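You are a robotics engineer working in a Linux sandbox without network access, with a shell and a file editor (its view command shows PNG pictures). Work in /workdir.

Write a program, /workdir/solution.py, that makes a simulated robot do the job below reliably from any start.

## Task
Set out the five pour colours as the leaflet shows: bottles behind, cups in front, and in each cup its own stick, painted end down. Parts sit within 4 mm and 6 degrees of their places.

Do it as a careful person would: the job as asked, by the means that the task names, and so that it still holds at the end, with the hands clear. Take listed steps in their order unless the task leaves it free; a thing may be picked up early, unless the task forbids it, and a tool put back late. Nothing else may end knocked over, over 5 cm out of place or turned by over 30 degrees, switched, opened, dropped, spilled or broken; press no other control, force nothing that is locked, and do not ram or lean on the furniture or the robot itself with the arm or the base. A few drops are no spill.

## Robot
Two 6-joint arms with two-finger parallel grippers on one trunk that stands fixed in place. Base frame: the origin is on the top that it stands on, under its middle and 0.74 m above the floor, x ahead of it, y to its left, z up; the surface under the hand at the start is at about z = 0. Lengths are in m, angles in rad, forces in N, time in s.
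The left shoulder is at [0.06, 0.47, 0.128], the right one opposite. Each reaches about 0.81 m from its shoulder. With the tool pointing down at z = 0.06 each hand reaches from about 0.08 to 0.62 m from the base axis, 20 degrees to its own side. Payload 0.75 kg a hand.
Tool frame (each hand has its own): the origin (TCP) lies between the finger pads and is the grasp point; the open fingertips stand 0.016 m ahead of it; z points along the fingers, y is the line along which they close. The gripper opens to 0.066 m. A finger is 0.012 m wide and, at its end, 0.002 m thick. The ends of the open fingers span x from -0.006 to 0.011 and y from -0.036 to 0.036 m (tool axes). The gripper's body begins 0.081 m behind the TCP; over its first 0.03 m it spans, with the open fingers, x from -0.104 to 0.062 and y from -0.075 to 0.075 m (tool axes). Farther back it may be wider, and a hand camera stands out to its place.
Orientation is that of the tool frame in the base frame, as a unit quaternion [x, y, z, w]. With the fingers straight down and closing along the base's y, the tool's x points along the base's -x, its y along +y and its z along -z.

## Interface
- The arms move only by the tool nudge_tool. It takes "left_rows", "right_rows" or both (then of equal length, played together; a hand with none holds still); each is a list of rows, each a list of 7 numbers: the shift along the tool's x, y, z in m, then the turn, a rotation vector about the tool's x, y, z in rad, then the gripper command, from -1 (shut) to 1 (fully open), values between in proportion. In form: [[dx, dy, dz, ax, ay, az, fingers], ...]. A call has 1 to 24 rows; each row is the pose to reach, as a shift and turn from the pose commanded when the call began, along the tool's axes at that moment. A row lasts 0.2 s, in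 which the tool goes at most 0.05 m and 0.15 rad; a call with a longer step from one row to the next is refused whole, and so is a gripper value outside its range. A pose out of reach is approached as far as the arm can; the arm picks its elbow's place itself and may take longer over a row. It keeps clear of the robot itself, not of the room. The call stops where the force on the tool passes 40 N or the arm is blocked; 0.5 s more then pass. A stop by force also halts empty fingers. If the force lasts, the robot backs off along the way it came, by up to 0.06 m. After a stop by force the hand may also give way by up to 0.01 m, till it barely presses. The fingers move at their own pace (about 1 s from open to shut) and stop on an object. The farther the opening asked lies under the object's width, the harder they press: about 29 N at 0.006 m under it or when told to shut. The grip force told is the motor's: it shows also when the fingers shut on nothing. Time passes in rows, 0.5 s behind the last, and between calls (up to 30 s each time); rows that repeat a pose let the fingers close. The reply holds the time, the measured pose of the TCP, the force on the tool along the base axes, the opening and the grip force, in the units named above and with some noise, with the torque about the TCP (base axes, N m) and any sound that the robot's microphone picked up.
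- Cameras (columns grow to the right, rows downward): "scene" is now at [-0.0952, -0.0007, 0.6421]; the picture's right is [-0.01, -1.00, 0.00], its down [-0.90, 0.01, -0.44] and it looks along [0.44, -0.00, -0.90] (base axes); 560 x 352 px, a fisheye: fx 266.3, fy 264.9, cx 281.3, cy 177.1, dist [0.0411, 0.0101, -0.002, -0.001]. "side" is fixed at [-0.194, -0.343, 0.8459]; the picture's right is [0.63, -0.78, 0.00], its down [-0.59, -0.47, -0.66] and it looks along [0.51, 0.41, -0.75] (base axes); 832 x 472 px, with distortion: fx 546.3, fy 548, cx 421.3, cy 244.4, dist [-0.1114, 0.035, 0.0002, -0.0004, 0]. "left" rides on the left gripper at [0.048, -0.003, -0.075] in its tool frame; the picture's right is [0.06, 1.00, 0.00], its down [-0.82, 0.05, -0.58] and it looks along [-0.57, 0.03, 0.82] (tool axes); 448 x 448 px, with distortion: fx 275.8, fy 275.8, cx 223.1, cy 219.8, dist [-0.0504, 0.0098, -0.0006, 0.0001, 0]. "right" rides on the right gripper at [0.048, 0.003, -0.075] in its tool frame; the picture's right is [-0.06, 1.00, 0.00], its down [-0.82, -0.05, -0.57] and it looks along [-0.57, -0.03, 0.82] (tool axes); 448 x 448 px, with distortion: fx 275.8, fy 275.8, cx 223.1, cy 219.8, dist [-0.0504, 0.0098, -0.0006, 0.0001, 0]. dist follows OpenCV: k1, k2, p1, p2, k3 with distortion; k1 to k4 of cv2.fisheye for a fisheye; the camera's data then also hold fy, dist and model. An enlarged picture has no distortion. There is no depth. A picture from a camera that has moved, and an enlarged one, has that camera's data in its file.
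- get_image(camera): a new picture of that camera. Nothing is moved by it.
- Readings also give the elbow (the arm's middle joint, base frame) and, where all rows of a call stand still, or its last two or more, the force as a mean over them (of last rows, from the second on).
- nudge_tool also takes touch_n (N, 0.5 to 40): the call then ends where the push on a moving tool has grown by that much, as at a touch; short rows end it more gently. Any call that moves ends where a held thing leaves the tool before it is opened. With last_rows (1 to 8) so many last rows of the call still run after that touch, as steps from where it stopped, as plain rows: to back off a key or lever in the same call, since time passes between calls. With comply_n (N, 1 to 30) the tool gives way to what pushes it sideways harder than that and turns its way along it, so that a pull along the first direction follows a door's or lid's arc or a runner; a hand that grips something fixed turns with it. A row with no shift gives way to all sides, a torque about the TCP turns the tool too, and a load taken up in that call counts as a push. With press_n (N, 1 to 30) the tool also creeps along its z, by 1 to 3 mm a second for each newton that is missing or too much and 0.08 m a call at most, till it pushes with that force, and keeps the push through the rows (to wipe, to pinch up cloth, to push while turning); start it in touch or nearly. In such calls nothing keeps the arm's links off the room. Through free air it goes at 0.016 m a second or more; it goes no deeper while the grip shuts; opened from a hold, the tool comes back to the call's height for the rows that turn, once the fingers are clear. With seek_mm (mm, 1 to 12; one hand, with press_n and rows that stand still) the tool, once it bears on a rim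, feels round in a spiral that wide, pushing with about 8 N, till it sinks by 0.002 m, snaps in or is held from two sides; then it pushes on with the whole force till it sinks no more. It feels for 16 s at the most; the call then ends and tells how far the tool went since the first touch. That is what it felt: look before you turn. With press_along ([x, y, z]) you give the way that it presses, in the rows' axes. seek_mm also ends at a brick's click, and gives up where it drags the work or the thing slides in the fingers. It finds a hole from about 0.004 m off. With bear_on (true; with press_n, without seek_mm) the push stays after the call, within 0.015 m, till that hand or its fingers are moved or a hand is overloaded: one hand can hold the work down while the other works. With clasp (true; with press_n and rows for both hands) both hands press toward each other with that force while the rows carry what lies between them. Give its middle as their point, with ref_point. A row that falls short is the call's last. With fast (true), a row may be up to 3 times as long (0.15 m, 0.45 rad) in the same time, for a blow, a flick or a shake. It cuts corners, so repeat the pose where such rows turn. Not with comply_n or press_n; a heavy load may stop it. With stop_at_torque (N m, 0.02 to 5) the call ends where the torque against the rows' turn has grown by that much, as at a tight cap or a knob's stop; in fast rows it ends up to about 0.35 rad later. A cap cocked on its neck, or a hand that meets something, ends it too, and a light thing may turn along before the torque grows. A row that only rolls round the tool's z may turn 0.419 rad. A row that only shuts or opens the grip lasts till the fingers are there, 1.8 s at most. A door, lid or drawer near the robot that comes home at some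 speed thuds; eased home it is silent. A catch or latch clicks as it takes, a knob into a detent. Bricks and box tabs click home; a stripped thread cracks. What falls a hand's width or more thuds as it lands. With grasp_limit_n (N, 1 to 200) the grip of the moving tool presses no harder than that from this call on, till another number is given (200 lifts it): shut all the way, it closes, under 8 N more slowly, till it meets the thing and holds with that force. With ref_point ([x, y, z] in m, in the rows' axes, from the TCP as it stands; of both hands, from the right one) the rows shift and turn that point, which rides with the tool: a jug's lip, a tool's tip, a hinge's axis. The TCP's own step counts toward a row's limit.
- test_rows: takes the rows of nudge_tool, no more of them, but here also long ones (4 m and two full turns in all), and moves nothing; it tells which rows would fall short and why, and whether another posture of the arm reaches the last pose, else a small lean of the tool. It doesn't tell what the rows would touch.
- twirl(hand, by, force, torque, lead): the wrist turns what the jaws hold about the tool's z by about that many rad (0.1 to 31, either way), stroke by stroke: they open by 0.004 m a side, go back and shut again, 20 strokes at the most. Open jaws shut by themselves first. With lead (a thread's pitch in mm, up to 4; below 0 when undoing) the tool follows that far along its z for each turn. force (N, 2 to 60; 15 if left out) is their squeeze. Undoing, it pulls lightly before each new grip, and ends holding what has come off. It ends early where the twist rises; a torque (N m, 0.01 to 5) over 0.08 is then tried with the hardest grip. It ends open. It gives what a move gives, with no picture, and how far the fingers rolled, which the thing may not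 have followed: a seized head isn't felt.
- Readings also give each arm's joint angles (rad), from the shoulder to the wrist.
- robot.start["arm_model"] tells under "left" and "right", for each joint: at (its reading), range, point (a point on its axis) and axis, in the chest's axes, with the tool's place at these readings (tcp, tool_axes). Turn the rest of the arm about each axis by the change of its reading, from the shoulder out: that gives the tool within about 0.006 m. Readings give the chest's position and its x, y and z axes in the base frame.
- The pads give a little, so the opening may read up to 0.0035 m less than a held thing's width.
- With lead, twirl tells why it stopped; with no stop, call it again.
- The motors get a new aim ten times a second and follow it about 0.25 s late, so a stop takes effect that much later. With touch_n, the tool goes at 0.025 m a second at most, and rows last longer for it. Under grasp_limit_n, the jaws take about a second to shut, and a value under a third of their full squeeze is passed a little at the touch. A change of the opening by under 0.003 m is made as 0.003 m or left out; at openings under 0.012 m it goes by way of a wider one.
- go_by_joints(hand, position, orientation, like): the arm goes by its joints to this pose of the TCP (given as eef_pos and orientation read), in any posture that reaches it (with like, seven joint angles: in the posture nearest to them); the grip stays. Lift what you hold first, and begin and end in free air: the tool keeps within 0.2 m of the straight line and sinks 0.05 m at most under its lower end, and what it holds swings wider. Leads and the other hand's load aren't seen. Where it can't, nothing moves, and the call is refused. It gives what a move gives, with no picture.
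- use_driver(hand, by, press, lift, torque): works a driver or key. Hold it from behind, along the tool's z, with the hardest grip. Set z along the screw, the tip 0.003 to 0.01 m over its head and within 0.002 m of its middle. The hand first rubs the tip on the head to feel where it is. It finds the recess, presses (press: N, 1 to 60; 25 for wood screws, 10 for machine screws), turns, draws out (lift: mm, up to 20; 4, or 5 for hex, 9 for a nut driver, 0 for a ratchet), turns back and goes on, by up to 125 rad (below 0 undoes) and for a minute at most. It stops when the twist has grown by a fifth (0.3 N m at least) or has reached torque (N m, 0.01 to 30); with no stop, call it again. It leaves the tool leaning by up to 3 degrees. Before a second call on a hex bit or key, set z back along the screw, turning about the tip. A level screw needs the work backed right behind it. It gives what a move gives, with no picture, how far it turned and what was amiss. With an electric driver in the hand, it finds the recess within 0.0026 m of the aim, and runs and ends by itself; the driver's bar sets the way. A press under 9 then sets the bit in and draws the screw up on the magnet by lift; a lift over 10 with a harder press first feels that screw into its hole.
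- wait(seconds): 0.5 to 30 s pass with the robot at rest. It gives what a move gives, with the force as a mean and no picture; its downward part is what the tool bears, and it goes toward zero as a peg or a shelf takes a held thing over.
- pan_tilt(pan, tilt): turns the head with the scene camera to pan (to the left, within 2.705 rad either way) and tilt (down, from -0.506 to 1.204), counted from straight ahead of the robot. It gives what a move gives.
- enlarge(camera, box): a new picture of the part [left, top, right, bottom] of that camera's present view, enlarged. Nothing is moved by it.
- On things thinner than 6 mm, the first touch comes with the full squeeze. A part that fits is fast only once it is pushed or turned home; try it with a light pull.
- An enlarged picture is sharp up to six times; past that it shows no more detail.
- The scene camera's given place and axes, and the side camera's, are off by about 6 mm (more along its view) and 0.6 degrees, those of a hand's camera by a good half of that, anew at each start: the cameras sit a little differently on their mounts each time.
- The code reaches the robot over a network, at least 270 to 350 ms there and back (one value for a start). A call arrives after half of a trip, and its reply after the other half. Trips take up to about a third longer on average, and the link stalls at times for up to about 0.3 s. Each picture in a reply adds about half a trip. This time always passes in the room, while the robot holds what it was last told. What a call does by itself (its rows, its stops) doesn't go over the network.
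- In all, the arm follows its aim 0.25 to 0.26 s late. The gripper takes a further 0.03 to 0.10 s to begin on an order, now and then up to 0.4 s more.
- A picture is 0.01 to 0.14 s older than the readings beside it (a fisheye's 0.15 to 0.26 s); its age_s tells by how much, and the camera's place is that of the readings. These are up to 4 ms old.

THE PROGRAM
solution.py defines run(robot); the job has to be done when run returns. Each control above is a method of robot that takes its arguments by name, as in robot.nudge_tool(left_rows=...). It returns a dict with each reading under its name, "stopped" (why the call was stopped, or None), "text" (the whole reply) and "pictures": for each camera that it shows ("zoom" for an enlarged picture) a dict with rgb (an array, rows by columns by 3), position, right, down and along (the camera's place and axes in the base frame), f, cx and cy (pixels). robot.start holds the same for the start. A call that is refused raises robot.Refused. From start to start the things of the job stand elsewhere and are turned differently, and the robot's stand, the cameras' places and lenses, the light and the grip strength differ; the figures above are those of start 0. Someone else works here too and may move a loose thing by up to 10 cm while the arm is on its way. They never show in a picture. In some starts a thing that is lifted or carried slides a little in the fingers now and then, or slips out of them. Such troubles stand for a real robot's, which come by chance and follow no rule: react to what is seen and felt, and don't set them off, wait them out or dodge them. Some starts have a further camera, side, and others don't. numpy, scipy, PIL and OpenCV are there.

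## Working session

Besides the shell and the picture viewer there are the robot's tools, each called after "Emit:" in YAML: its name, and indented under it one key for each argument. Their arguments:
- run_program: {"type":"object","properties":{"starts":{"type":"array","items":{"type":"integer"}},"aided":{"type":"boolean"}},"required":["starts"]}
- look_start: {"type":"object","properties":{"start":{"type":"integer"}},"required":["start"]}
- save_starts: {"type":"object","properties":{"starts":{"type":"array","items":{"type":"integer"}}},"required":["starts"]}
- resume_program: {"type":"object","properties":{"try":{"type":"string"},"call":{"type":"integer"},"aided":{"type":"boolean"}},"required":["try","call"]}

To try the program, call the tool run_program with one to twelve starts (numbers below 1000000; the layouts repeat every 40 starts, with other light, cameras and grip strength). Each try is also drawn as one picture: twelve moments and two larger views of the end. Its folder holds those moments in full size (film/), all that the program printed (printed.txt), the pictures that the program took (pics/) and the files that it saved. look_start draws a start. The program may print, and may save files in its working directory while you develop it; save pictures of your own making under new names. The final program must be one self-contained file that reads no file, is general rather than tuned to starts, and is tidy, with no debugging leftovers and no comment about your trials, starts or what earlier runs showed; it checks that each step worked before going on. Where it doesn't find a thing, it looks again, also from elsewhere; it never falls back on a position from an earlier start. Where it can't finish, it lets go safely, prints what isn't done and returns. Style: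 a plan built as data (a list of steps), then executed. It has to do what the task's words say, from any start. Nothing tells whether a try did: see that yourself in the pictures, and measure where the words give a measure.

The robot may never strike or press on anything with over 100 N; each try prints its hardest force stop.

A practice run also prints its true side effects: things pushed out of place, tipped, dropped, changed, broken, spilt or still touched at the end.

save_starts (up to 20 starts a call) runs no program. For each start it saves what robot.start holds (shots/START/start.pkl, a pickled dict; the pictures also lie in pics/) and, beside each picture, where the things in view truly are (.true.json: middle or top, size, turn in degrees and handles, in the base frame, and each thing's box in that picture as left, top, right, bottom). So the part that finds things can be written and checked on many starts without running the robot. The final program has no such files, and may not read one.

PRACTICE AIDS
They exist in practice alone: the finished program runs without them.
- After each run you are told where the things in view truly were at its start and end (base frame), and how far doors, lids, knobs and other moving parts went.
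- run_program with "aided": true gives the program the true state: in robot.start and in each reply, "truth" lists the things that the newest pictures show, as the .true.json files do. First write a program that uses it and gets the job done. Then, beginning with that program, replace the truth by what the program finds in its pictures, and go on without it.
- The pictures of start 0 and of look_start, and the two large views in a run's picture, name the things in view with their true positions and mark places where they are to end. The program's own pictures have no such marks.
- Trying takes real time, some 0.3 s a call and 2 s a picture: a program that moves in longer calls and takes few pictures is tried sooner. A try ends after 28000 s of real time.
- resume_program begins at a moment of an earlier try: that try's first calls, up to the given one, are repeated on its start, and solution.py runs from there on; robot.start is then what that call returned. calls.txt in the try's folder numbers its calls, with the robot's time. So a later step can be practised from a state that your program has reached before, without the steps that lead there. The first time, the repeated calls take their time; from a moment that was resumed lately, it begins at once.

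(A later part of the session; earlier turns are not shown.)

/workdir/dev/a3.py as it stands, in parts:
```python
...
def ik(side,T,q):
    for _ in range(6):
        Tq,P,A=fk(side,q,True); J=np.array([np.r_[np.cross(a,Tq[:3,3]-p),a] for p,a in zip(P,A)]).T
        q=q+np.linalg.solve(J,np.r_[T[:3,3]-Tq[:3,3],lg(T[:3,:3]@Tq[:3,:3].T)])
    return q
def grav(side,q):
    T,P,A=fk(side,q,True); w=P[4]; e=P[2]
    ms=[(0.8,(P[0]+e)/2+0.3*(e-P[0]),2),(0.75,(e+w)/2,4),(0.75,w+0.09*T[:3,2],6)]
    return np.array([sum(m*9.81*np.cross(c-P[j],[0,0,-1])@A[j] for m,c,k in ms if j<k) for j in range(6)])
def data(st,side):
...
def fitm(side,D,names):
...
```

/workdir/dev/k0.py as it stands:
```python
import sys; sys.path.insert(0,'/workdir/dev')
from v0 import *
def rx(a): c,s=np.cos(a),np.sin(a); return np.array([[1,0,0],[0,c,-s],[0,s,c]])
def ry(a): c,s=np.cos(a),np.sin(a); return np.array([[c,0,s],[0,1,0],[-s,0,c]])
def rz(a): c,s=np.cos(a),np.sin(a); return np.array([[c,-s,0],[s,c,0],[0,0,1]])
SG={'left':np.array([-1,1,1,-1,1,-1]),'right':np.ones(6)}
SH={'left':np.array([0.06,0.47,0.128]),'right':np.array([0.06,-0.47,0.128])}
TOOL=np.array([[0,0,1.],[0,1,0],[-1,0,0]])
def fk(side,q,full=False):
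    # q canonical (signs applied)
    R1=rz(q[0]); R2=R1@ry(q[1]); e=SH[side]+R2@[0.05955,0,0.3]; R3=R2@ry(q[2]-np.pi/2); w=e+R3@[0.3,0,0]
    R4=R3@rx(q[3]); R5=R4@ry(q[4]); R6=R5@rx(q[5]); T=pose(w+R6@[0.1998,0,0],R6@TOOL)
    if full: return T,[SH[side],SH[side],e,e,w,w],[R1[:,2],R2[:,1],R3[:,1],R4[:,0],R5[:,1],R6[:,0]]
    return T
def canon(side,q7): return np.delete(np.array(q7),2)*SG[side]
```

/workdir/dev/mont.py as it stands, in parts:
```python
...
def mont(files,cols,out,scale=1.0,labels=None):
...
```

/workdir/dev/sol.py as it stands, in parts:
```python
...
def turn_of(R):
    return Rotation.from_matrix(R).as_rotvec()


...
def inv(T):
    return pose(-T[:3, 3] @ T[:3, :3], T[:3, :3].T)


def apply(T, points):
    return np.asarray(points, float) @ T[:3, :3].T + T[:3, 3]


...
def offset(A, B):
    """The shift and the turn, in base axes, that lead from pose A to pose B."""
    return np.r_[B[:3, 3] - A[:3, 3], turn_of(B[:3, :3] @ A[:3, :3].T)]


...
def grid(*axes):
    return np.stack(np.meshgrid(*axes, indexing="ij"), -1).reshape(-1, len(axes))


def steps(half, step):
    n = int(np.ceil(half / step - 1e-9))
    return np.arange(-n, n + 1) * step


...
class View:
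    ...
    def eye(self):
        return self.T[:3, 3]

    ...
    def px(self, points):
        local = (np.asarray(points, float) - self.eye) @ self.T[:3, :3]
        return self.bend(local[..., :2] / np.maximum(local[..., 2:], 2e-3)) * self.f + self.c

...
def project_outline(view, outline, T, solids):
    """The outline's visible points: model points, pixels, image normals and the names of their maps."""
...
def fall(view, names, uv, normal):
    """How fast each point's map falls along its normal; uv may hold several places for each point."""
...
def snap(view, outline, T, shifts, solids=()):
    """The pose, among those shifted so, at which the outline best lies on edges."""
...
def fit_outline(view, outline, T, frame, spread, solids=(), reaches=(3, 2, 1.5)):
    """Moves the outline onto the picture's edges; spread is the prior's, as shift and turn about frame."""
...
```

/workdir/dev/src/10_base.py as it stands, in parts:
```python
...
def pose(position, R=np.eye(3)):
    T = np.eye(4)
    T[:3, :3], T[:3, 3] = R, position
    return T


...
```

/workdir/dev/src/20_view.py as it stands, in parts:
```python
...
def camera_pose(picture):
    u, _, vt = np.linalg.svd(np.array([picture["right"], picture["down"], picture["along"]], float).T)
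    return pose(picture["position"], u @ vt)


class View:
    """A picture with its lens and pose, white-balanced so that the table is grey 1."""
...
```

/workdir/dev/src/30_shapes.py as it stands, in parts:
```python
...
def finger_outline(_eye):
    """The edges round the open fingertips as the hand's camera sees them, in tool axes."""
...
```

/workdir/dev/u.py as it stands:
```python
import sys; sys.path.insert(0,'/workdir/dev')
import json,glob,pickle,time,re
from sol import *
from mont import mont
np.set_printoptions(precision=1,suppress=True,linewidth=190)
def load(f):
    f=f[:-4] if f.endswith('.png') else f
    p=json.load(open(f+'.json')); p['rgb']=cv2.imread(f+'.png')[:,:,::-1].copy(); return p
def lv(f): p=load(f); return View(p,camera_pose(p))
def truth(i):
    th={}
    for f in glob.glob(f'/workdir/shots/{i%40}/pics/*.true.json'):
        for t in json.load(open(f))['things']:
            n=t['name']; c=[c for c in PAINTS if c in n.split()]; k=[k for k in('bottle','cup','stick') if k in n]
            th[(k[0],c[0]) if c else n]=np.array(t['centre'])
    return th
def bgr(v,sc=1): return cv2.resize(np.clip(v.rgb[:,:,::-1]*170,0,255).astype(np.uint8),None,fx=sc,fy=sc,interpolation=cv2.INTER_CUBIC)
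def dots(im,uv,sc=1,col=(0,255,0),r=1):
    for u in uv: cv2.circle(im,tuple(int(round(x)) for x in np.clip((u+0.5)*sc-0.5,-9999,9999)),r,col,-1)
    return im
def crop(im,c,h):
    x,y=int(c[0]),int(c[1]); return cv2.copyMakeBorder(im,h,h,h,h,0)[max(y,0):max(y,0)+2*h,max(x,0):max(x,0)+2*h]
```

```bash
cd /workdir/dev; cat a3.py; cat a4.py | head -60; cat a5.py | head -60; cat mont.py; cat ../solution.py; ls ../runs ../runs/006_start41/pics; cat ../shots/0/pics/*scene*.true.json | head -c 2500
```

```text
import sys; sys.path.insert(0,'/workdir/dev')
from k0 import *
from scipy.optimize import least_squares
np.set_printoptions(precision=1,suppress=True,linewidth=190)
F=pickle.load(open('dev/fits.pkl','rb'))
def ik(side,T,q):
    for _ in range(6):
        Tq,P,A=fk(side,q,True); J=np.array([np.r_[np.cross(a,Tq[:3,3]-p),a] for p,a in zip(P,A)]).T
        q=q+np.linalg.solve(J,np.r_[T[:3,3]-Tq[:3,3],lg(T[:3,:3]@Tq[:3,:3].T)])
    return q
def grav(side,q):
    T,P,A=fk(side,q,True); w=P[4]; e=P[2]
    ms=[(0.8,(P[0]+e)/2+0.3*(e-P[0]),2),(0.75,(e+w)/2,4),(0.75,w+0.09*T[:3,2],6)]
    return np.array([sum(m*9.81*np.cross(c-P[j],[0,0,-1])@A[j] for m,c,k in ms if j<k) for j in range(6)])
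def data(st,side):
    tray,V=F[st]; W=[v for v in V if v['e'].get('side')==side]
    M=[np.linalg.inv(fk(side,canon(side,v['e']['q'])))@v['T0'] for v in W]; M=pose(np.mean([m[:3,3] for m in M],0),Ro.from_matrix([m[:3,:3] for m in M]).mean().as_matrix())
    D=[]
    for v in W:
        if v['fr']>0.8 and v['n']>250:
            Tt=v['T']@np.linalg.inv(M); Tr=v['T0']@np.linalg.inv(M); q=ik(side,Tr,canon(side,v['e']['q']))
            k=np.round((Tt[1,3]-Tr[1,3]-0.005)/0.08); Tt[:3,3]-=k*0.08*np.array([-np.sin(tray[2]),np.cos(tray[2]),0])
            qc=ik(side,v['e']['cmd'],q)
            D.append(dict(q=q,Tt=Tt,Tr=Tr,tag=v['e']['tag'],g=grav(side,q),qc=qc))
    return D
BL={'joint':6,'flex':4,'base':6,'tool':6,'armrot':3,'armtr':3,'baserot':3,'servo':6,'flex2':4}
def model(side,d,p):
    z=lambda k:p.get(k,np.zeros(BL[k]))
    q=d['q']+z('joint'); q[1:5]+=z('flex')*d['g'][1:5]; q+=z('servo')*(d['qc']-d['q'])*10
    T=fk(side,q); R=rz(q[0])
    T=pose(T[:3,3]+R@z('armtr'),rv(R@z('armrot')+z('baserot'))@T[:3,:3])@pose(z('tool')[:3],rv(z('tool')[3:]))
    c=np.array([0.3,0.15,0]); B=rv(z('base')[3:])
    return pose(B@(T[:3,3]-c)+c+z('base')[:3],B@T[:3,:3])
def fitm(side,D,names):
    def un(x):
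        p={};i=0
        for n in names: p[n]=x[i:i+BL[n]]; i+=BL[n]
        return p
    def rs(x):
        p=un(x); o=[]
        for d in D:
            T=model(side,d,p); o.append(np.r_[d['Tt'][:3,3]-T[:3,3],lg(d['Tt'][:3,:3]@T[:3,:3].T)*0.2])
        return np.array(o)
    r=least_squares(lambda x:np.r_[rs(x).ravel(),x*0.003],np.zeros(sum(BL[n] for n in names)))
    return un(r.x),rs(r.x)
if __name__=='__main__':
  for st in F:
    for side in('left','right'):
        D=[d for d in data(st,side) if d['tag']=='view']; print(st,side,len(D))
        for names in(['base','tool','joint'],['base','tool','joint','flex'],['base','tool','armrot','armtr'],['base','tool','joint','flex','armrot'],['base','tool','joint','flex','armrot','servo']):
            p,r=fitm(side,D,names); print('  ',r.std(0)*1e3,{k:np.round(v*1e3).astype(int).tolist() for k,v in p.items()})
from a3 import *
for st,side in((0,'left'),(3,'right')):
    D=data(st,side); p,r=fitm(side,[d for d in D if d['tag']=='view'],['base','tool','joint','flex'])
    for d in D:
        if d['tag']=='small':
            T=model(side,d,p); print((d['Tt'][:3,3]-T[:3,3])*1e3,lg(d['Tt'][:3,:3]@T[:3,:3].T)*1e3,np.round((d['qc']-d['q'])*1e3).astype(int),np.round(d['q']*1e3).astype(int))
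for st in F:
  for side in('left','right'):
    L=pickle.load(open(f'runs/005_start{st}/log.pkl','rb')); prev=None; X=[]
    for e in L:
        if e.get('side')==side and e['kind']=='move':
            q=canon(side,e['q']); qc=ik(side,e['cmd'],q)
            if prev is not None: X.append(np.r_[qc-q,np.sign(q-prev)*(abs(q-prev)>0.004),grav(side,q)])
            prev=q
    X=np.array(X); print(st,side)
    for j in range(6):
        m=X[:,6+j]!=0; A=np.c_[np.ones(m.sum()),X[m,6+j],X[m,12+j]]; c=np.linalg.lstsq(A,X[m,j],rcond=1e-3)[0]; print('   ',j,c*1e3,'res',np.round(np.std(A@c-X[m,j])*1e3,1),'g',X[m,12+j].mean().round(2),X[m,12+j].std().round(2)) if st==0 else 0
from v0 import *
import glob,collections
np.set_printoptions(precision=2,suppress=True,linewidth=190)
S=collections.defaultdict(list)
for i in range(40):
  for cam in('scene','side','left','right'):
    f=f'/workdir/shots/{i}/pics/000_{cam}'; v=View(load(f)); im=v.rgb.astype(float)
    th=json.load(open(f+'.true.json'))['things']
    g=np.stack(np.meshgrid(np.arange(0.1,0.6,0.02),np.arange(-0.4,0.6,0.02),[0]),-1).reshape(-1,3); u=v.px(g); u=u[(u>0).all(1)&(u[:,0]<v.w-1)&(u[:,1]<v.h-1)].astype(int)
    if len(u)<50: continue
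    c=im[u[:,1],u[:,0]]; c=c[(c.max(1)>90)&(c.min(1)>0.7*c.max(1))]; w=np.median(c,0); S['table '+cam].append(w)
    if cam not in('side','scene'): continue
    for t in [t for t in th if 'box' in t]:
        n=t['name']; b=np.clip(t['box'],0,None); 
        if 'cup' in n or 'bottle' in n:
            p=(im[b[1]:b[3],b[0]:b[2]]/w).reshape(-1,3)
            if len(p)<50: continue
            hsv=cv2.cvtColor(p[None].astype(np.float32),cv2.COLOR_RGB2HSV)[0]; k=hsv[:,1]>np.percentile(hsv[:,1],80); 
            m=np.median(p[k],0); S[n+' '+cam].append(cv2.cvtColor(m[None,None].astype(np.float32),cv2.COLOR_RGB2HSV)[0,0])
for k,x in sorted(S.items()): print(k,len(x),np.percentile(x,[5,50,95],axis=0).T.ravel())
import cv2,sys,numpy as np
def mont(files,cols,out,scale=1.0,labels=None):
    ims=[cv2.imread(f) if isinstance(f,str) else f for f in files]
    ims=[cv2.resize(i,None,fx=scale,fy=scale,interpolation=cv2.INTER_CUBIC if scale>1 else cv2.INTER_AREA) for i in ims]
    h=max(i.shape[0] for i in ims);w=max(i.shape[1] for i in ims)
    rows=(len(ims)+cols-1)//cols
    M=np.zeros((rows*h,cols*w,3),np.uint8)
    for k,i in enumerate(ims):
        M[k//cols*h:k//cols*h+i.shape[0],k%cols*w:k%cols*w+i.shape[1]]=i
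        if labels: cv2.putText(M,str(labels[k]),(k%cols*w+4,k//cols*h+18),0,0.6,(0,255,255),2)
    cv2.imwrite(out,M)
if __name__=='__main__':
    mont(sys.argv[4:],int(sys.argv[2]),sys.argv[1],float(sys.argv[3]),[f.split('/')[-1][:-4] for f in sys.argv[4:]])
import sys; sys.path.insert(0,'/workdir/dev')
from base0 import *
def run(robot):
    log=[]; a=Arm(robot,'right',log)
    robot.pan_tilt(pan=-0.3,tilt=0.55)
    c=np.array([0.33,-0.14,0.27])
    def shot(T,g):
        a.move(T,g=g,hold=3); p=robot.get_image(camera='scene')['pictures']['scene']
        u,v=proj(p,a.read()[:3,3]-0.09*a.read()[:3,2]); h=95
        a.rec('z',pic=robot.enlarge(camera='scene',box=[int(u-h),int(max(0,v-h)),int(u+h),int(v+h)])['pictures']['zoom'])
    eye=np.array([-0.07,-0.02,0.69]); d=c-eye; d/=np.linalg.norm(d)
    z=np.cross(d,[0,0,1.]); z/=-np.linalg.norm(z); z=z if z[1]>0 else -z
    a.move(pose([0.33,-0.2,0.3],down(0.6)))
    R1=np.c_[-d,np.cross(z,-d),z]; shot(pose(c,R1),1); shot(pose(c,R1),-1)
    R2=R1@rv([0,0,np.pi/2]); R3=R1@rv([0,0,-np.pi/2])
    shot(pose(c,R2 if R2[2,0]<0 else R3),-1)
    pickle.dump(log,open('log.pkl','wb'))
../runs:
003_start0
004_start0
005_start0
005_start3
006_start41
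006_start42
006_start44
006_start45
006_start47
006_start49
007_start0

../runs/006_start41/pics:
000_left.json
000_left.png
000_right.json
000_right.png
000_scene.json
000_scene.png
000_side.json
000_side.png
007_scene.json
007_scene.png
008_zoom.json
008_zoom.png
009_zoom.json
009_zoom.png
010_zoom.json
010_zoom.png
011_zoom.json
011_zoom.png
012_zoom.json
012_zoom.png
{"time_s": 0.0, "things": [{"name": "sealed copper bottle", "centre": [0.284, -0.233, 0.052], "size": [0.033, 0.033, 0.104], "yaw": -112.0, "tilt": 0, "foot_top_z": [0.0, 0.104], "box": [352, 127, 373, 157]}, {"name": "copper class cup", "centre": [0.501, 0.435, 0.035], "size": [0.056, 0.056, 0.07], "yaw": -107.0, "tilt": 0, "foot_top_z": [0.0, 0.07], "box": [134, 82, 158, 108]}, {"name": "copper tipped stick", "centre": [0.455, -0.083, 0.063], "size": [0.014, 0.002, 0.114], "yaw": -90.0, "tilt": 3, "foot_top_z": [0.006, 0.12], "box": [300, 79, 309, 101]}, {"name": "sealed teal bottle", "centre": [0.524, -0.19, 0.052], "size": [0.033, 0.033, 0.104], "yaw": 28.0, "tilt": 0, "foot_top_z": [0.0, 0.104], "box": [328, 66, 344, 95]}, {"name": "teal class cup", "centre": [0.432, 0.546, 0.035], "size": [0.056, 0.056, 0.07], "yaw": -37.0, "tilt": 0, "foot_top_z": [0.0, 0.07], "box": [101, 99, 125, 126]}, {"name": "teal tipped stick", "centre": [0.455, 0.037, 0.063], "size": [0.014, 0.002, 0.114], "yaw": -90.0, "tilt": 3, "foot_top_z": [0.006, 0.12], "box": [261, 79, 267, 101]}, {"name": "sealed violet bottle", "centre": [0.384, -0.104, 0.052], "size": [0.033, 0.033, 0.104], "yaw": -51.0, "tilt": 0, "foot_top_z": [0.0, 0.104], "box": [305, 98, 320, 128]}, {"name": "violet class cup", "centre": [0.41, 0.367, 0.035], "size": [0.056, 0.056, 0.07], "yaw": 60.0, "tilt": 0, "foot_top_z": [0.0, 0.07], "box": [145, 100, 170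, 127]}, {"name": "violet tipped stick", "centre": [0.455, -0.123, 0.063], "size": [0.014, 0.002, 0.114], "yaw": -90.0, "tilt": 3, "foot_top_z": [0.006, 0.12], "box": [313, 79, 323, 99]}, {"name": "sealed berry bottle", "centre": [0.174, -0.129, 0.052], "size": [0.033, 0.033, 0.104], "yaw": -60.0, "tilt": 0, "foot_top_z": [0.0, 0.104], "box": [320, 165, 338, 193]}, {"name": "berry class cup", "centre": [0.157, 0.315, 0.035], "size": [0.056, 0.056, 0.07], "yaw": 13.0, "tilt": 0, "foot_top_z": [0.0, 0.07], "box": [142, 174, 170, 202]}, {"name": "berry tipped stick", "centre": [0.455, 0.002, 0.063], "size": [0.014, 0.002, 0.114], "yaw": -90.0, "tilt": 3, "foot_top_z": [0.006, 0.12], "box": [272, 79, 279, 101]}, {"name": "sealed gold bottle", "centre": [0.433, -0.174, 0.052], "size": [0.033, 0.033, 0.104], "yaw": 82.0, "tilt": 0, "foot_top_z": [0.0, 0.104], "box": [326, 85, 343, 116]}, {"name": "gold class cup", "centre": [0.233, 0.575, 0.035], "size": [0.056, 0.056, 0.07], "yaw": 170.0, "tilt": 0, "foot_top_z": [0.0, 0.07], "box": [75, 152, 100, 177]}, {"nam
```

View /workdir/start0/pics/000_scene.png

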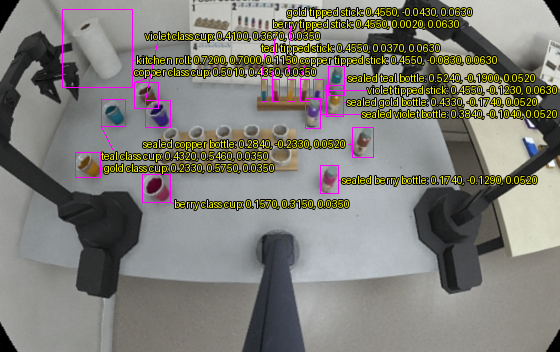

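View /workdir/start0/pics/000_side.png

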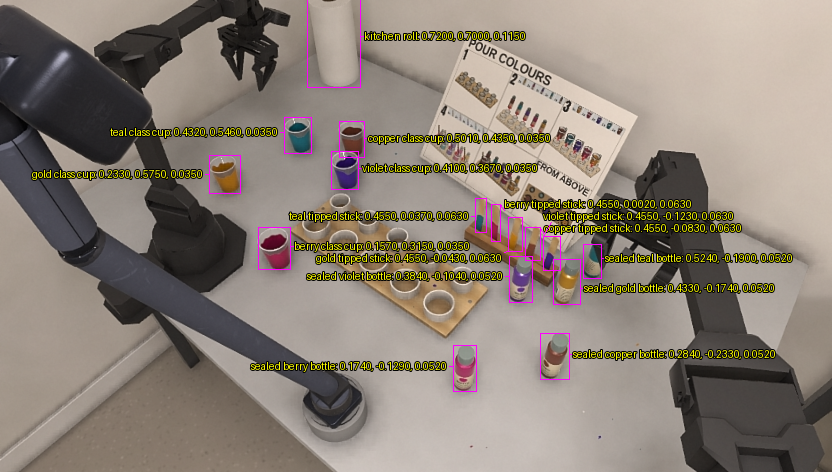

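```bash
cd /workdir/dev; python3 mont.py m.png 3 1.0 ../runs/006_start41/pics/00[789]*.png ../runs/006_start41/pics/01*.png; cat ../runs/006_start41/calls.txt | cut -c1-200; cat ../runs/006_start41/pics/011_zoom.json; cat ../runs/006_start41/pics/007_scene.json; python3 -c "
import json
for t in json.load(open('/workdir/shots/0/pics/000_scene.true.json'))['things'][14:]: print(t)"
```

```text
1 0.9 s nudge_tool
2 2.6 s nudge_tool
3 3.6 s nudge_tool
4 5.4 s nudge_tool
5 7.0 s pan_tilt
6 7.3 s get_image
7 7.8 s enlarge
8 8.3 s enlarge
9 8.9 s enlarge
10 9.4 s enlarge
11 9.9 s enlarge
{"position": [-0.0836, 0.0155, 0.6559], "right": [0.1989, -0.98, 0.0], "down": [-0.78, -0.1583, -0.6054], "along": [0.5933, 0.1204, -0.7959], "f": 797.1, "cx": 266.2, "cy": 566.1, "age_s": 0.213}{"position": [-0.0836, 0.0155, 0.6559], "right": [0.1989, -0.98, 0.0], "down": [-0.78, -0.1583, -0.6054], "along": [0.5933, 0.1204, -0.7959], "f": 266.3, "cx": 281.3, "cy": 177.1, "fy": 264.9, "dist": [0.0411, 0.0101, -0.002, -0.001], "model": "fisheye", "age_s": 0.224}{'name': 'gold tipped stick', 'centre': [0.455, -0.043, 0.063], 'size': [0.014, 0.002, 0.114], 'yaw': -90.0, 'tilt': 3, 'foot_top_z': [0.006, 0.12], 'box': [287, 79, 295, 101]}
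{'name': 'kitchen roll', 'centre': [0.72, 0.7, 0.115], 'size': [0.112, 0.112, 0.23], 'yaw': -70.0, 'tilt': 0, 'foot_top_z': [0.0, 0.23], 'box': [62, 9, 132, 87]}
```

View /workdir/dev/m.png

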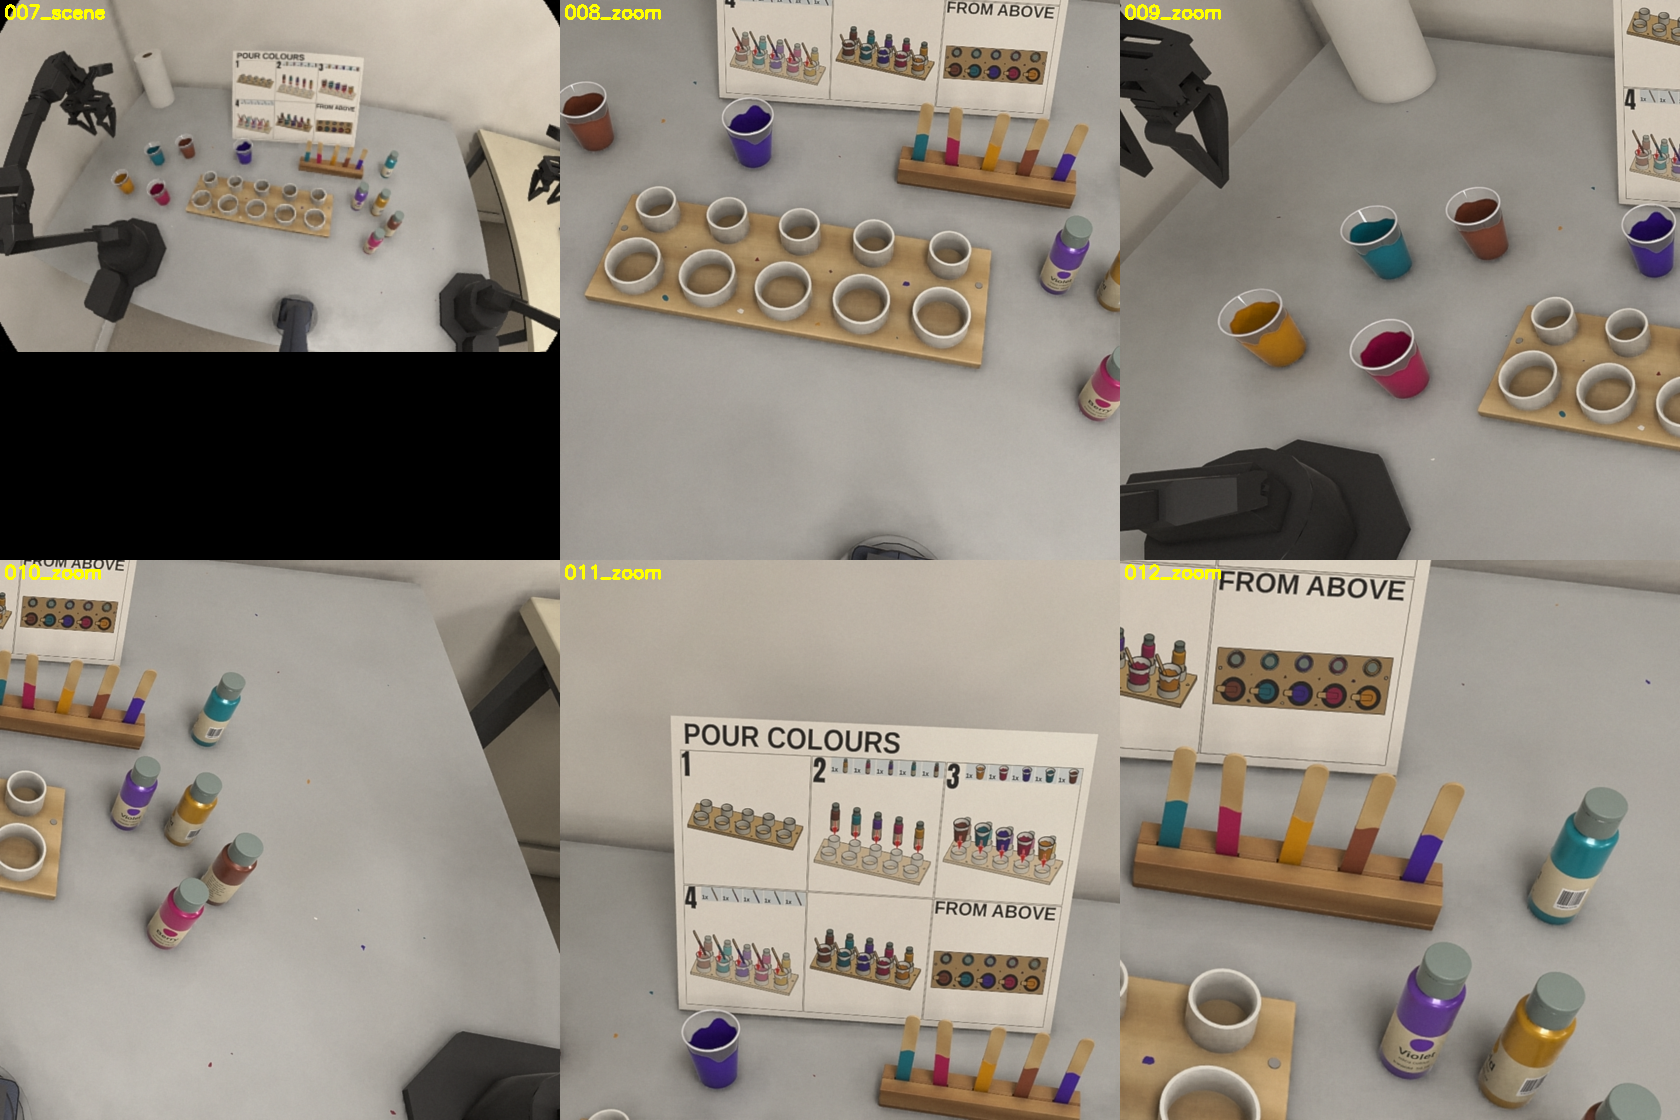

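```bash
cd /workdir; python3 - <<'E'
import sys; sys.path.insert(0,'dev')
from a3 import *
for st in F:
    for side in('left','right'):
        D=[d for d in data(st,side) if d['tag']=='view']
        for names in(['base','tool','joint'],['base','tool','joint','flex']):
            p,r=fitm(side,D,names); print(st,side,len(D),r.std(0)*1e3,{k:np.round(v*1e3).astype(int).tolist() for k,v in p.items()})
for st in F:
  for side in('left','right'):
    L=pickle.load(open(f'runs/005_start{st}/log.pkl','rb')); prev=None; X=[]
    for e in L:
        if e.get('side')==side and e['kind']=='move':
            q=ik(side,e['read'],canon(side,e['q'])); qc=ik(side,e['cmd'],q)
            if prev is not None: X.append(np.r_[qc-q,np.sign(q-prev)*(abs(q-prev)>0.004),grav(side,q)])
            prev=q
    X=np.array(X); o=[]
    for j in range(6):
        m=X[:,6+j]!=0; A=np.c_[np.ones(m.sum()),X[m,6+j]]; c=np.linalg.lstsq(A,X[m,j],rcond=1e-3)[0]; o.append('%.1f±%.1f(%.1f) g%.1f'%(*c*1e3,np.std(A@c-X[m,j])*1e3,X[m,12+j].mean()))
    print(st,side,o)
    if st==0 and side=='left':
        for j in (1,2):
          print(sorted([(int(x[6+j]),round(x[12+j],1),round(x[j]*1e3)) for x in X]))
E
```

```text
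0 left 13 [0.5 0.6 0.4 0.6 0.5 0.3] {'base': [20, 4, -11, 14, 3, -20], 'tool': [2, -2, -5, -2, 6, -49], 'joint': [-13, -9, 1, 91, 66, -49]}
0 left 13 [0.5 0.6 0.3 0.5 0.5 0.3] {'base': [19, 5, -16, 17, 7, -20], 'tool': [2, -3, -7, -2, 5, -49], 'joint': [-13, -11, 47, 91, 65, -49], 'flex': [0, -14, -26, -9]}
0 right 16 [0.2 0.3 0.5 0.2 0.3 0.1] {'base': [9, 9, 5, 9, -2, -1], 'tool': [2, 1, -2, -4, -2, -3], 'joint': [-5, 13, -8, 14, -6, -3]}
0 right 16 [0.2 0.3 0.3 0.2 0.3 0.1] {'base': [9, 9, 5, 9, -4, -1], 'tool': [2, 1, -2, -5, -2, -3], 'joint': [-5, 19, 34, 14, -6, -3], 'flex': [-1, -13, 1, 15]}
3 left 21 [0.5 0.5 0.4 0.6 0.6 0.2] {'base': [-6, 13, -7, 7, 0, -13], 'tool': [4, -2, -5, 1, -7, -25], 'joint': [-12, -2, -7, 17, -50, -25]}
3 left 21 [0.4 0.4 0.4 0.5 0.6 0.2] {'base': [-5, 12, -6, 3, -1, -14], 'tool': [4, -2, -5, 1, -6, -25], 'joint': [-13, -6, -7, 18, -48, -25], 'flex': [1, 0, 0, -5]}
3 right 17 [0.4 0.3 0.5 0.2 0.5 0.1] {'base': [7, 10, 10, 16, -6, -14], 'tool': [0, -1, -1, -2, 0, -8], 'joint': [-16, 16, -3, 35, 23, -8]}
3 right 17 [0.4 0.3 0.5 0.3 0.4 0.1] {'base': [7, 10, 12, 17, -8, -14], 'tool': [0, -1, 0, -2, 0, -8], 'joint': [-16, 22, 25, 35, 23, -8], 'flex': [-1, -9, 5, 17]}
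0 left ['0.5±2.4(2.7) g0.0', '-10.9±7.7(4.5) g4.4', '-11.2±5.7(4.9) g3.3', '0.3±3.3(3.1) g-0.0', '2.8±3.4(5.7) g-0.0', '0.9±2.5(3.8) g0.0']
[(-1, np.float64(1.2), 1), (-1, np.float64(1.7), -10), (-1, np.float64(2.7), -16), (-1, np.float64(2.8), -19), (-1, np.float64(3.0), -20), (-1, np.float64(3.0), -20), (-1, np.float64(3.0), -16), (-1, np.float64(3.3), -21), (-1, np.float64(3.4), -18), (-1, np.float64(3.9), -21), (-1, np.float64(4.7), -21), (-1, np.float64(4.8), -23), (-1, np.float64(4.9), -22), (-1, np.float64(4.9), -22), (-1, np.float64(5.0), -28), (-1, np.float64(5.0), -22), (0, np.float64(4.6), -1), (0, np.float64(4.8), -14), (0, np.float64(4.8), -5), (0, np.float64(4.9), -5), (0, np.float64(5.0), -20), (0, np.float64(5.0), -8), (0, np.float64(5.0), -8), (0, np.float64(5.0), -8), (0, np.float64(5.0), -8), (0, np.float64(5.0), -6), (0, np.float64(5.0), -5), (0, np.float64(5.0), -5), (0, np.float64(5.0), 0), (0, np.float64(5.1), -17), (0, np.float64(5.1), -13), (0, np.float64(5.1), -8), (1, np.float64(3.0), -3), (1, np.float64(3.2), 0), (1, np.float64(3.7), -5), (1, np.float64(3.7), -2), (1, np.float64(4.0), -1), (1, np.float64(4.6), -3), (1, np.float64(4.7), -5), (1, np.float64(4.9), -3), (1, np.float64(4.9), -3), (1, np.float64(4.9), -2), (1, np.float64(5.0), -7), (1, np.float64(5.0), -2), (1, np.float64(5.0), -2), (1, np.float64(5.1), -2), (1, np.float64(5.7), -5), (1, np.float64(6.0), -3), (1, np.float64(6.0), -1), (1, np.float64(7.3), -7), (1, np.float64(7.7), -4), (1, np.float64(7.7), -1)]
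[(-1, np.float64(3.0), -23), (-1, np.float64(3.2), -20), (-1, np.float64(3.2), -19), (-1, np.float64(3.2), -19), (-1, np.float64(3.2), -19), (-1, np.float64(3.2), -19), (-1, np.float64(3.2), -19), (-1, np.float64(3.2), -18), (-1, np.float64(3.2), -17), (-1, np.float64(3.2), -17), (-1, np.float64(3.2), -17), (-1, np.float64(3.2), -17), (-1, np.float64(3.2), -15), (-1, np.float64(3.3), -22), (-1, np.float64(3.3), -21), (-1, np.float64(3.3), -19), (-1, np.float64(3.3), -17), (-1, np.float64(3.3), -15), (-1, np.float64(3.3), -15), (-1, np.float64(3.3), -13), (-1, np.float64(3.3), -11), (-1, np.float64(3.3), -9), (-1, np.float64(3.4), -19), (-1, np.float64(3.5), -3), (0, np.float64(3.2), -20), (0, np.float64(3.2), -19), (0, np.float64(3.2), -17), (0, np.float64(3.2), -11), (0, np.float64(3.2), -5), (0, np.float64(3.3), -9), (0, np.float64(3.3), -4), (0, np.float64(3.3), 0), (1, np.float64(3.2), -17), (1, np.float64(3.2), -16), (1, np.float64(3.2), -16), (1, np.float64(3.2), -8), (1, np.float64(3.2), -7), (1, np.float64(3.2), -6), (1, np.float64(3.2), -6), (1, np.float64(3.2), -4), (1, np.float64(3.2), -4), (1, np.float64(3.2), -1), (1, np.float64(3.3), -9), (1, np.float64(3.3), -5), (1, np.float64(3.3), -5), (1, np.float64(3.3), -5), (1, np.float64(3.3), -4), (1, np.float64(3.3), -4), (1, np.float64(3.3), -2), (1, np.float64(3.3), 3), (1, np.float64(3.3), 5), (1, np.float64(3.4), -1)]
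0 right ['0.1±1.5(1.5) g0.0', '-14.6±10.5(6.2) g6.1', '-9.2±8.7(4.4) g3.3', '0.3±2.4(3.6) g-0.0', '0.6±3.6(3.9) g-0.0', '-0.1±2.6(2.7) g0.0']
3 left ['-0.3±2.3(3.4) g0.0', '-11.5±7.3(4.5) g4.4', '-11.2±6.2(5.9) g3.3', '0.1±2.4(3.6) g-0.0', '2.1±1.9(3.7) g-0.0', '-0.9±2.4(3.9) g0.0']
3 right ['0.5±1.5(2.1) g0.0', '-15.7±9.2(7.3) g6.1', '-8.0±6.2(7.2) g3.3', '0.4±2.7(2.9) g-0.0', '0.3±3.1(4.4) g-0.0', '0.6±2.7(3.3) g0.0']
```

```bash
cd /workdir/dev; cat > b1.py <<'E'
from u import *
def reading(st,side): return pose(st[side+'_eef_pos'],Rotation.from_quat(st[side+'_orientation']).as_matrix())
ims=[]
for i,side in ((0,'left'),(1,'right'),(2,'left'),(5,'right')):
    st=pickle.load(open(f'/workdir/shots/{i}/start.pkl','rb')); p=st['pictures'][side]
    M=inv(reading(st,side))@camera_pose(p); v=View(p,M,np.array([170,170,170.]))
    im=bgr(v,2); im=np.clip((im/255.)**0.55*255,0,255).astype(np.uint8)
    for e in finger_outline(None): dots(im,v.px(e.points),2)
    ims.append(im[300:]); print(M[:3,3]*1e3)
mont(ims,2,'m.png')
E
python3 b1.py
```

```text
[ 49.   -2.2 -74.4]
[ 48.5   3.1 -74.3]
[ 47.2  -2.4 -74.2]
[ 47.5   2.2 -74. ]
```

View /workdir/dev/m.png

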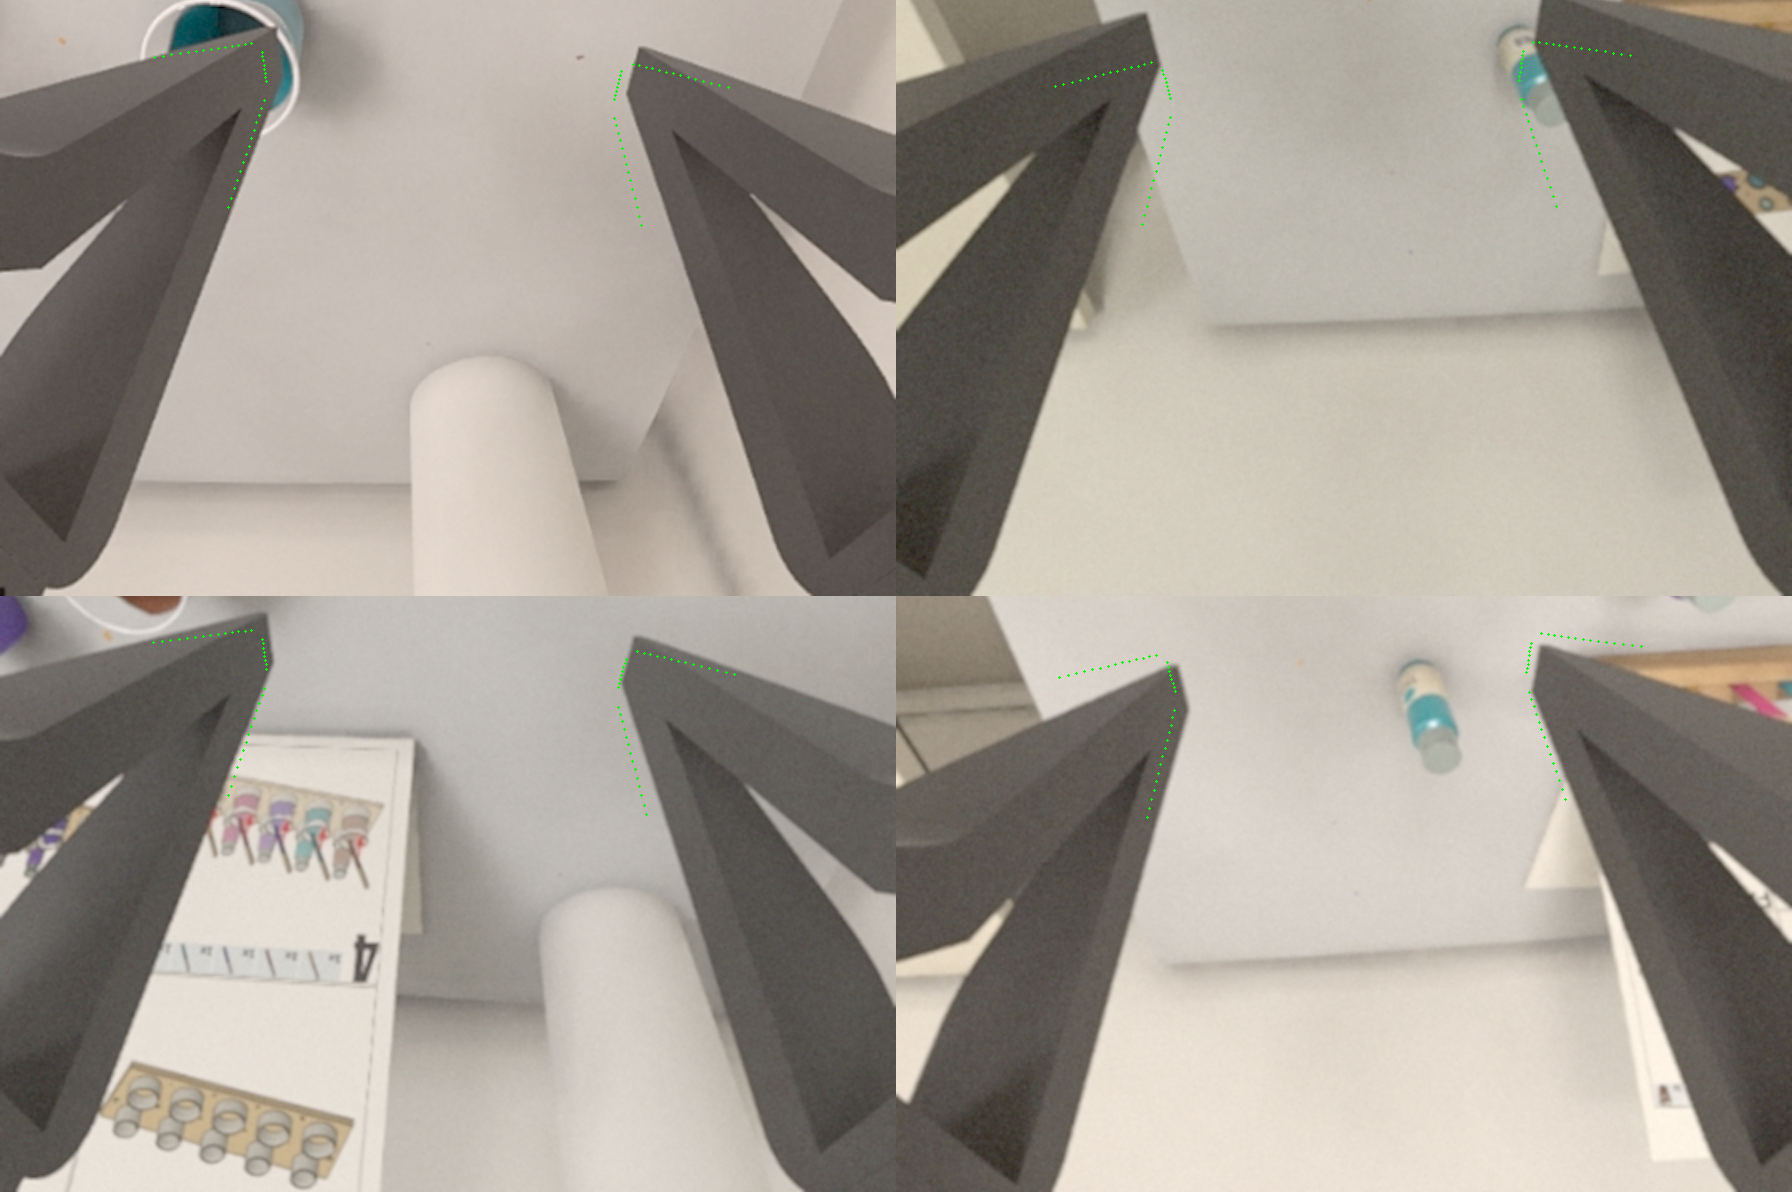

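```bash
cd /workdir/dev; cat > b2.py <<'E'
from u import *
import sol
def reading(st,side): return pose(st[side+'_eef_pos'],Rotation.from_quat(st[side+'_orientation']).as_matrix())
P=[]
for i in range(40):
    st=pickle.load(open(f'/workdir/shots/{i}/start.pkl','rb'))
    for side in('left','right'): P.append((side,st['pictures'][side],inv(reading(st,side))@camera_pose(st['pictures'][side]),st[side+'_grip_width']))
M={}
for side in('left','right'):
    Ms=np.array([p[2] for p in P if p[0]==side]); M[side]=pose(Ms[:,:3,3].mean(0),Rotation.from_matrix(Ms[:,:3,:3]).mean().as_matrix())
    print(side,M[side][:3,3]*1e3,Ms[:,:3,3].std(0)*1e3,np.round(M[side][:3,:3].T,4).tolist(),np.std([offset(M[side],m)[3:] for m in Ms],0)*1e3)
print(set(p[3] for p in P))
V=[View(p[1],M[p[0]],np.array([170,170,170.])) for p in P]
C=np.array([(0.005, 0.033, 0.016), (-0.005, 0.033, 0.016), (0.0085, 0.045, -0.002), (-0.016, 0.036, -0.02)])
sh=grid(steps(.012,.0004),steps(.012,.0004),[0]); Ts=[None]*80
spread=[.0035,.0035,.0035,.006,.006,.006]
def score(C):
    sol.FINGER_CORNERS=C; s=0
    for v,T in zip(V,Ts):
        p,uv,n,nm=project_outline(v,finger_outline,T,()); s+=np.clip(fall(v,nm,uv[:,None],n),0,.2).sum()
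    return s
for it in range(5):
    sol.FINGER_CORNERS=C; F=[]
    for k,v in enumerate(V):
        T=snap(v,finger_outline,np.eye(4),sh); f=fit_outline(v,finger_outline,T,pose(v.eye),spread,reaches=(8,5,3,2,1.5)); Ts[k]=f.T; F.append(f.share)
    ok=np.array(F)>np.percentile(F,20); D=np.array([np.r_[apply(T,[0,0,.016])-[0,0,.016],turn_of(T[:3,:3])] for T in Ts])
    print(it,np.percentile(F,[0,10,50]).round(2).tolist(),D[ok].mean(0)*1e3,D[ok].std(0)*1e3,np.round(C*1e3,1).tolist())
    for rep in range(2):
      for idx in ((2,0),(3,0),(0,0),(1,0),(0,1),(1,1)):
        ds=np.array([0,-1,1,-.3,.3,-.1,.1])*(1e-3 if idx[0]>1 else 3e-4); sc=[]
        for d in ds: c=C.copy(); c[idx]+=d; sc.append(score(c))
        C[idx]+=ds[np.argmax(sc)]
    m=D[ok].mean(0); C[:,0]+=m[0]; C[:,2]+=m[2]
E
time python3 b2.py
```

```text
left [ 48.1  -2.8 -74.5] [1.  0.8 0.4] [[0.0596, 0.9982, 0.0004], [-0.8167, 0.049, -0.575], [-0.574, 0.0339, 0.8182]] [1.  1.2 1.2]
right [ 47.9   2.9 -73.9] [0.6 0.5 0.5] [[-0.0599, 0.9982, 0.0001], [-0.817, -0.0489, -0.5746], [-0.5735, -0.0345, 0.8185]] [0.9 1.2 1.1]
{0.066, 0.0659, 0.0661}
0 [0.58, 0.83, 0.93] [ 3.8 -0.5  0.4  1.7 19.8 -0.4] [2.8 1.7 2.7 3.7 3.7 4. ] [[5.0, 33.0, 16.0], [-5.0, 33.0, 16.0], [8.5, 45.0, -2.0], [-16.0, 36.0, -20.0]]
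1 [0.58, 0.87, 0.97] [-0.3 -0.6  0.3  1.6 14.8 -0.6] [2.9 1.8 2.7 3.5 3.6 4.2] [[9.0, 33.1, 16.4], [-1.1, 33.0, 16.4], [12.1, 45.0, -1.6], [-12.3, 36.0, -19.6]]
2 [0.58, 0.9, 0.99] [-0.2 -0.5  0.2  1.3 11.3 -0.7] [3.2 1.9 3.2 3.2 3.5 4.2] [[8.8, 33.1, 16.8], [-1.3, 33.0, 16.8], [11.7, 45.0, -1.2], [-12.7, 36.0, -19.2]]
3 [0.6, 0.89, 0.99] [-0.3 -0.6  0.1  1.4  8.2 -0.8] [2.8 1.8 2.9 3.5 3.4 4.3] [[8.6, 33.0, 17.0], [-1.6, 33.0, 17.0], [11.3, 45.0, -1.0], [-13.1, 36.0, -19.0]]
4 [0.57, 0.9, 0.99] [-0.  -0.5  0.2  1.2  6.6 -0.9] [2.8 1.8 3.  3.4 3.3 4.3] [[8.3, 33.0, 17.1], [-1.8, 33.0, 17.1], [11.0, 45.0, -0.9], [-13.5, 36.0, -18.9]]
real	0m35.790s
user	0m33.543s
sys	0m3.035s
```

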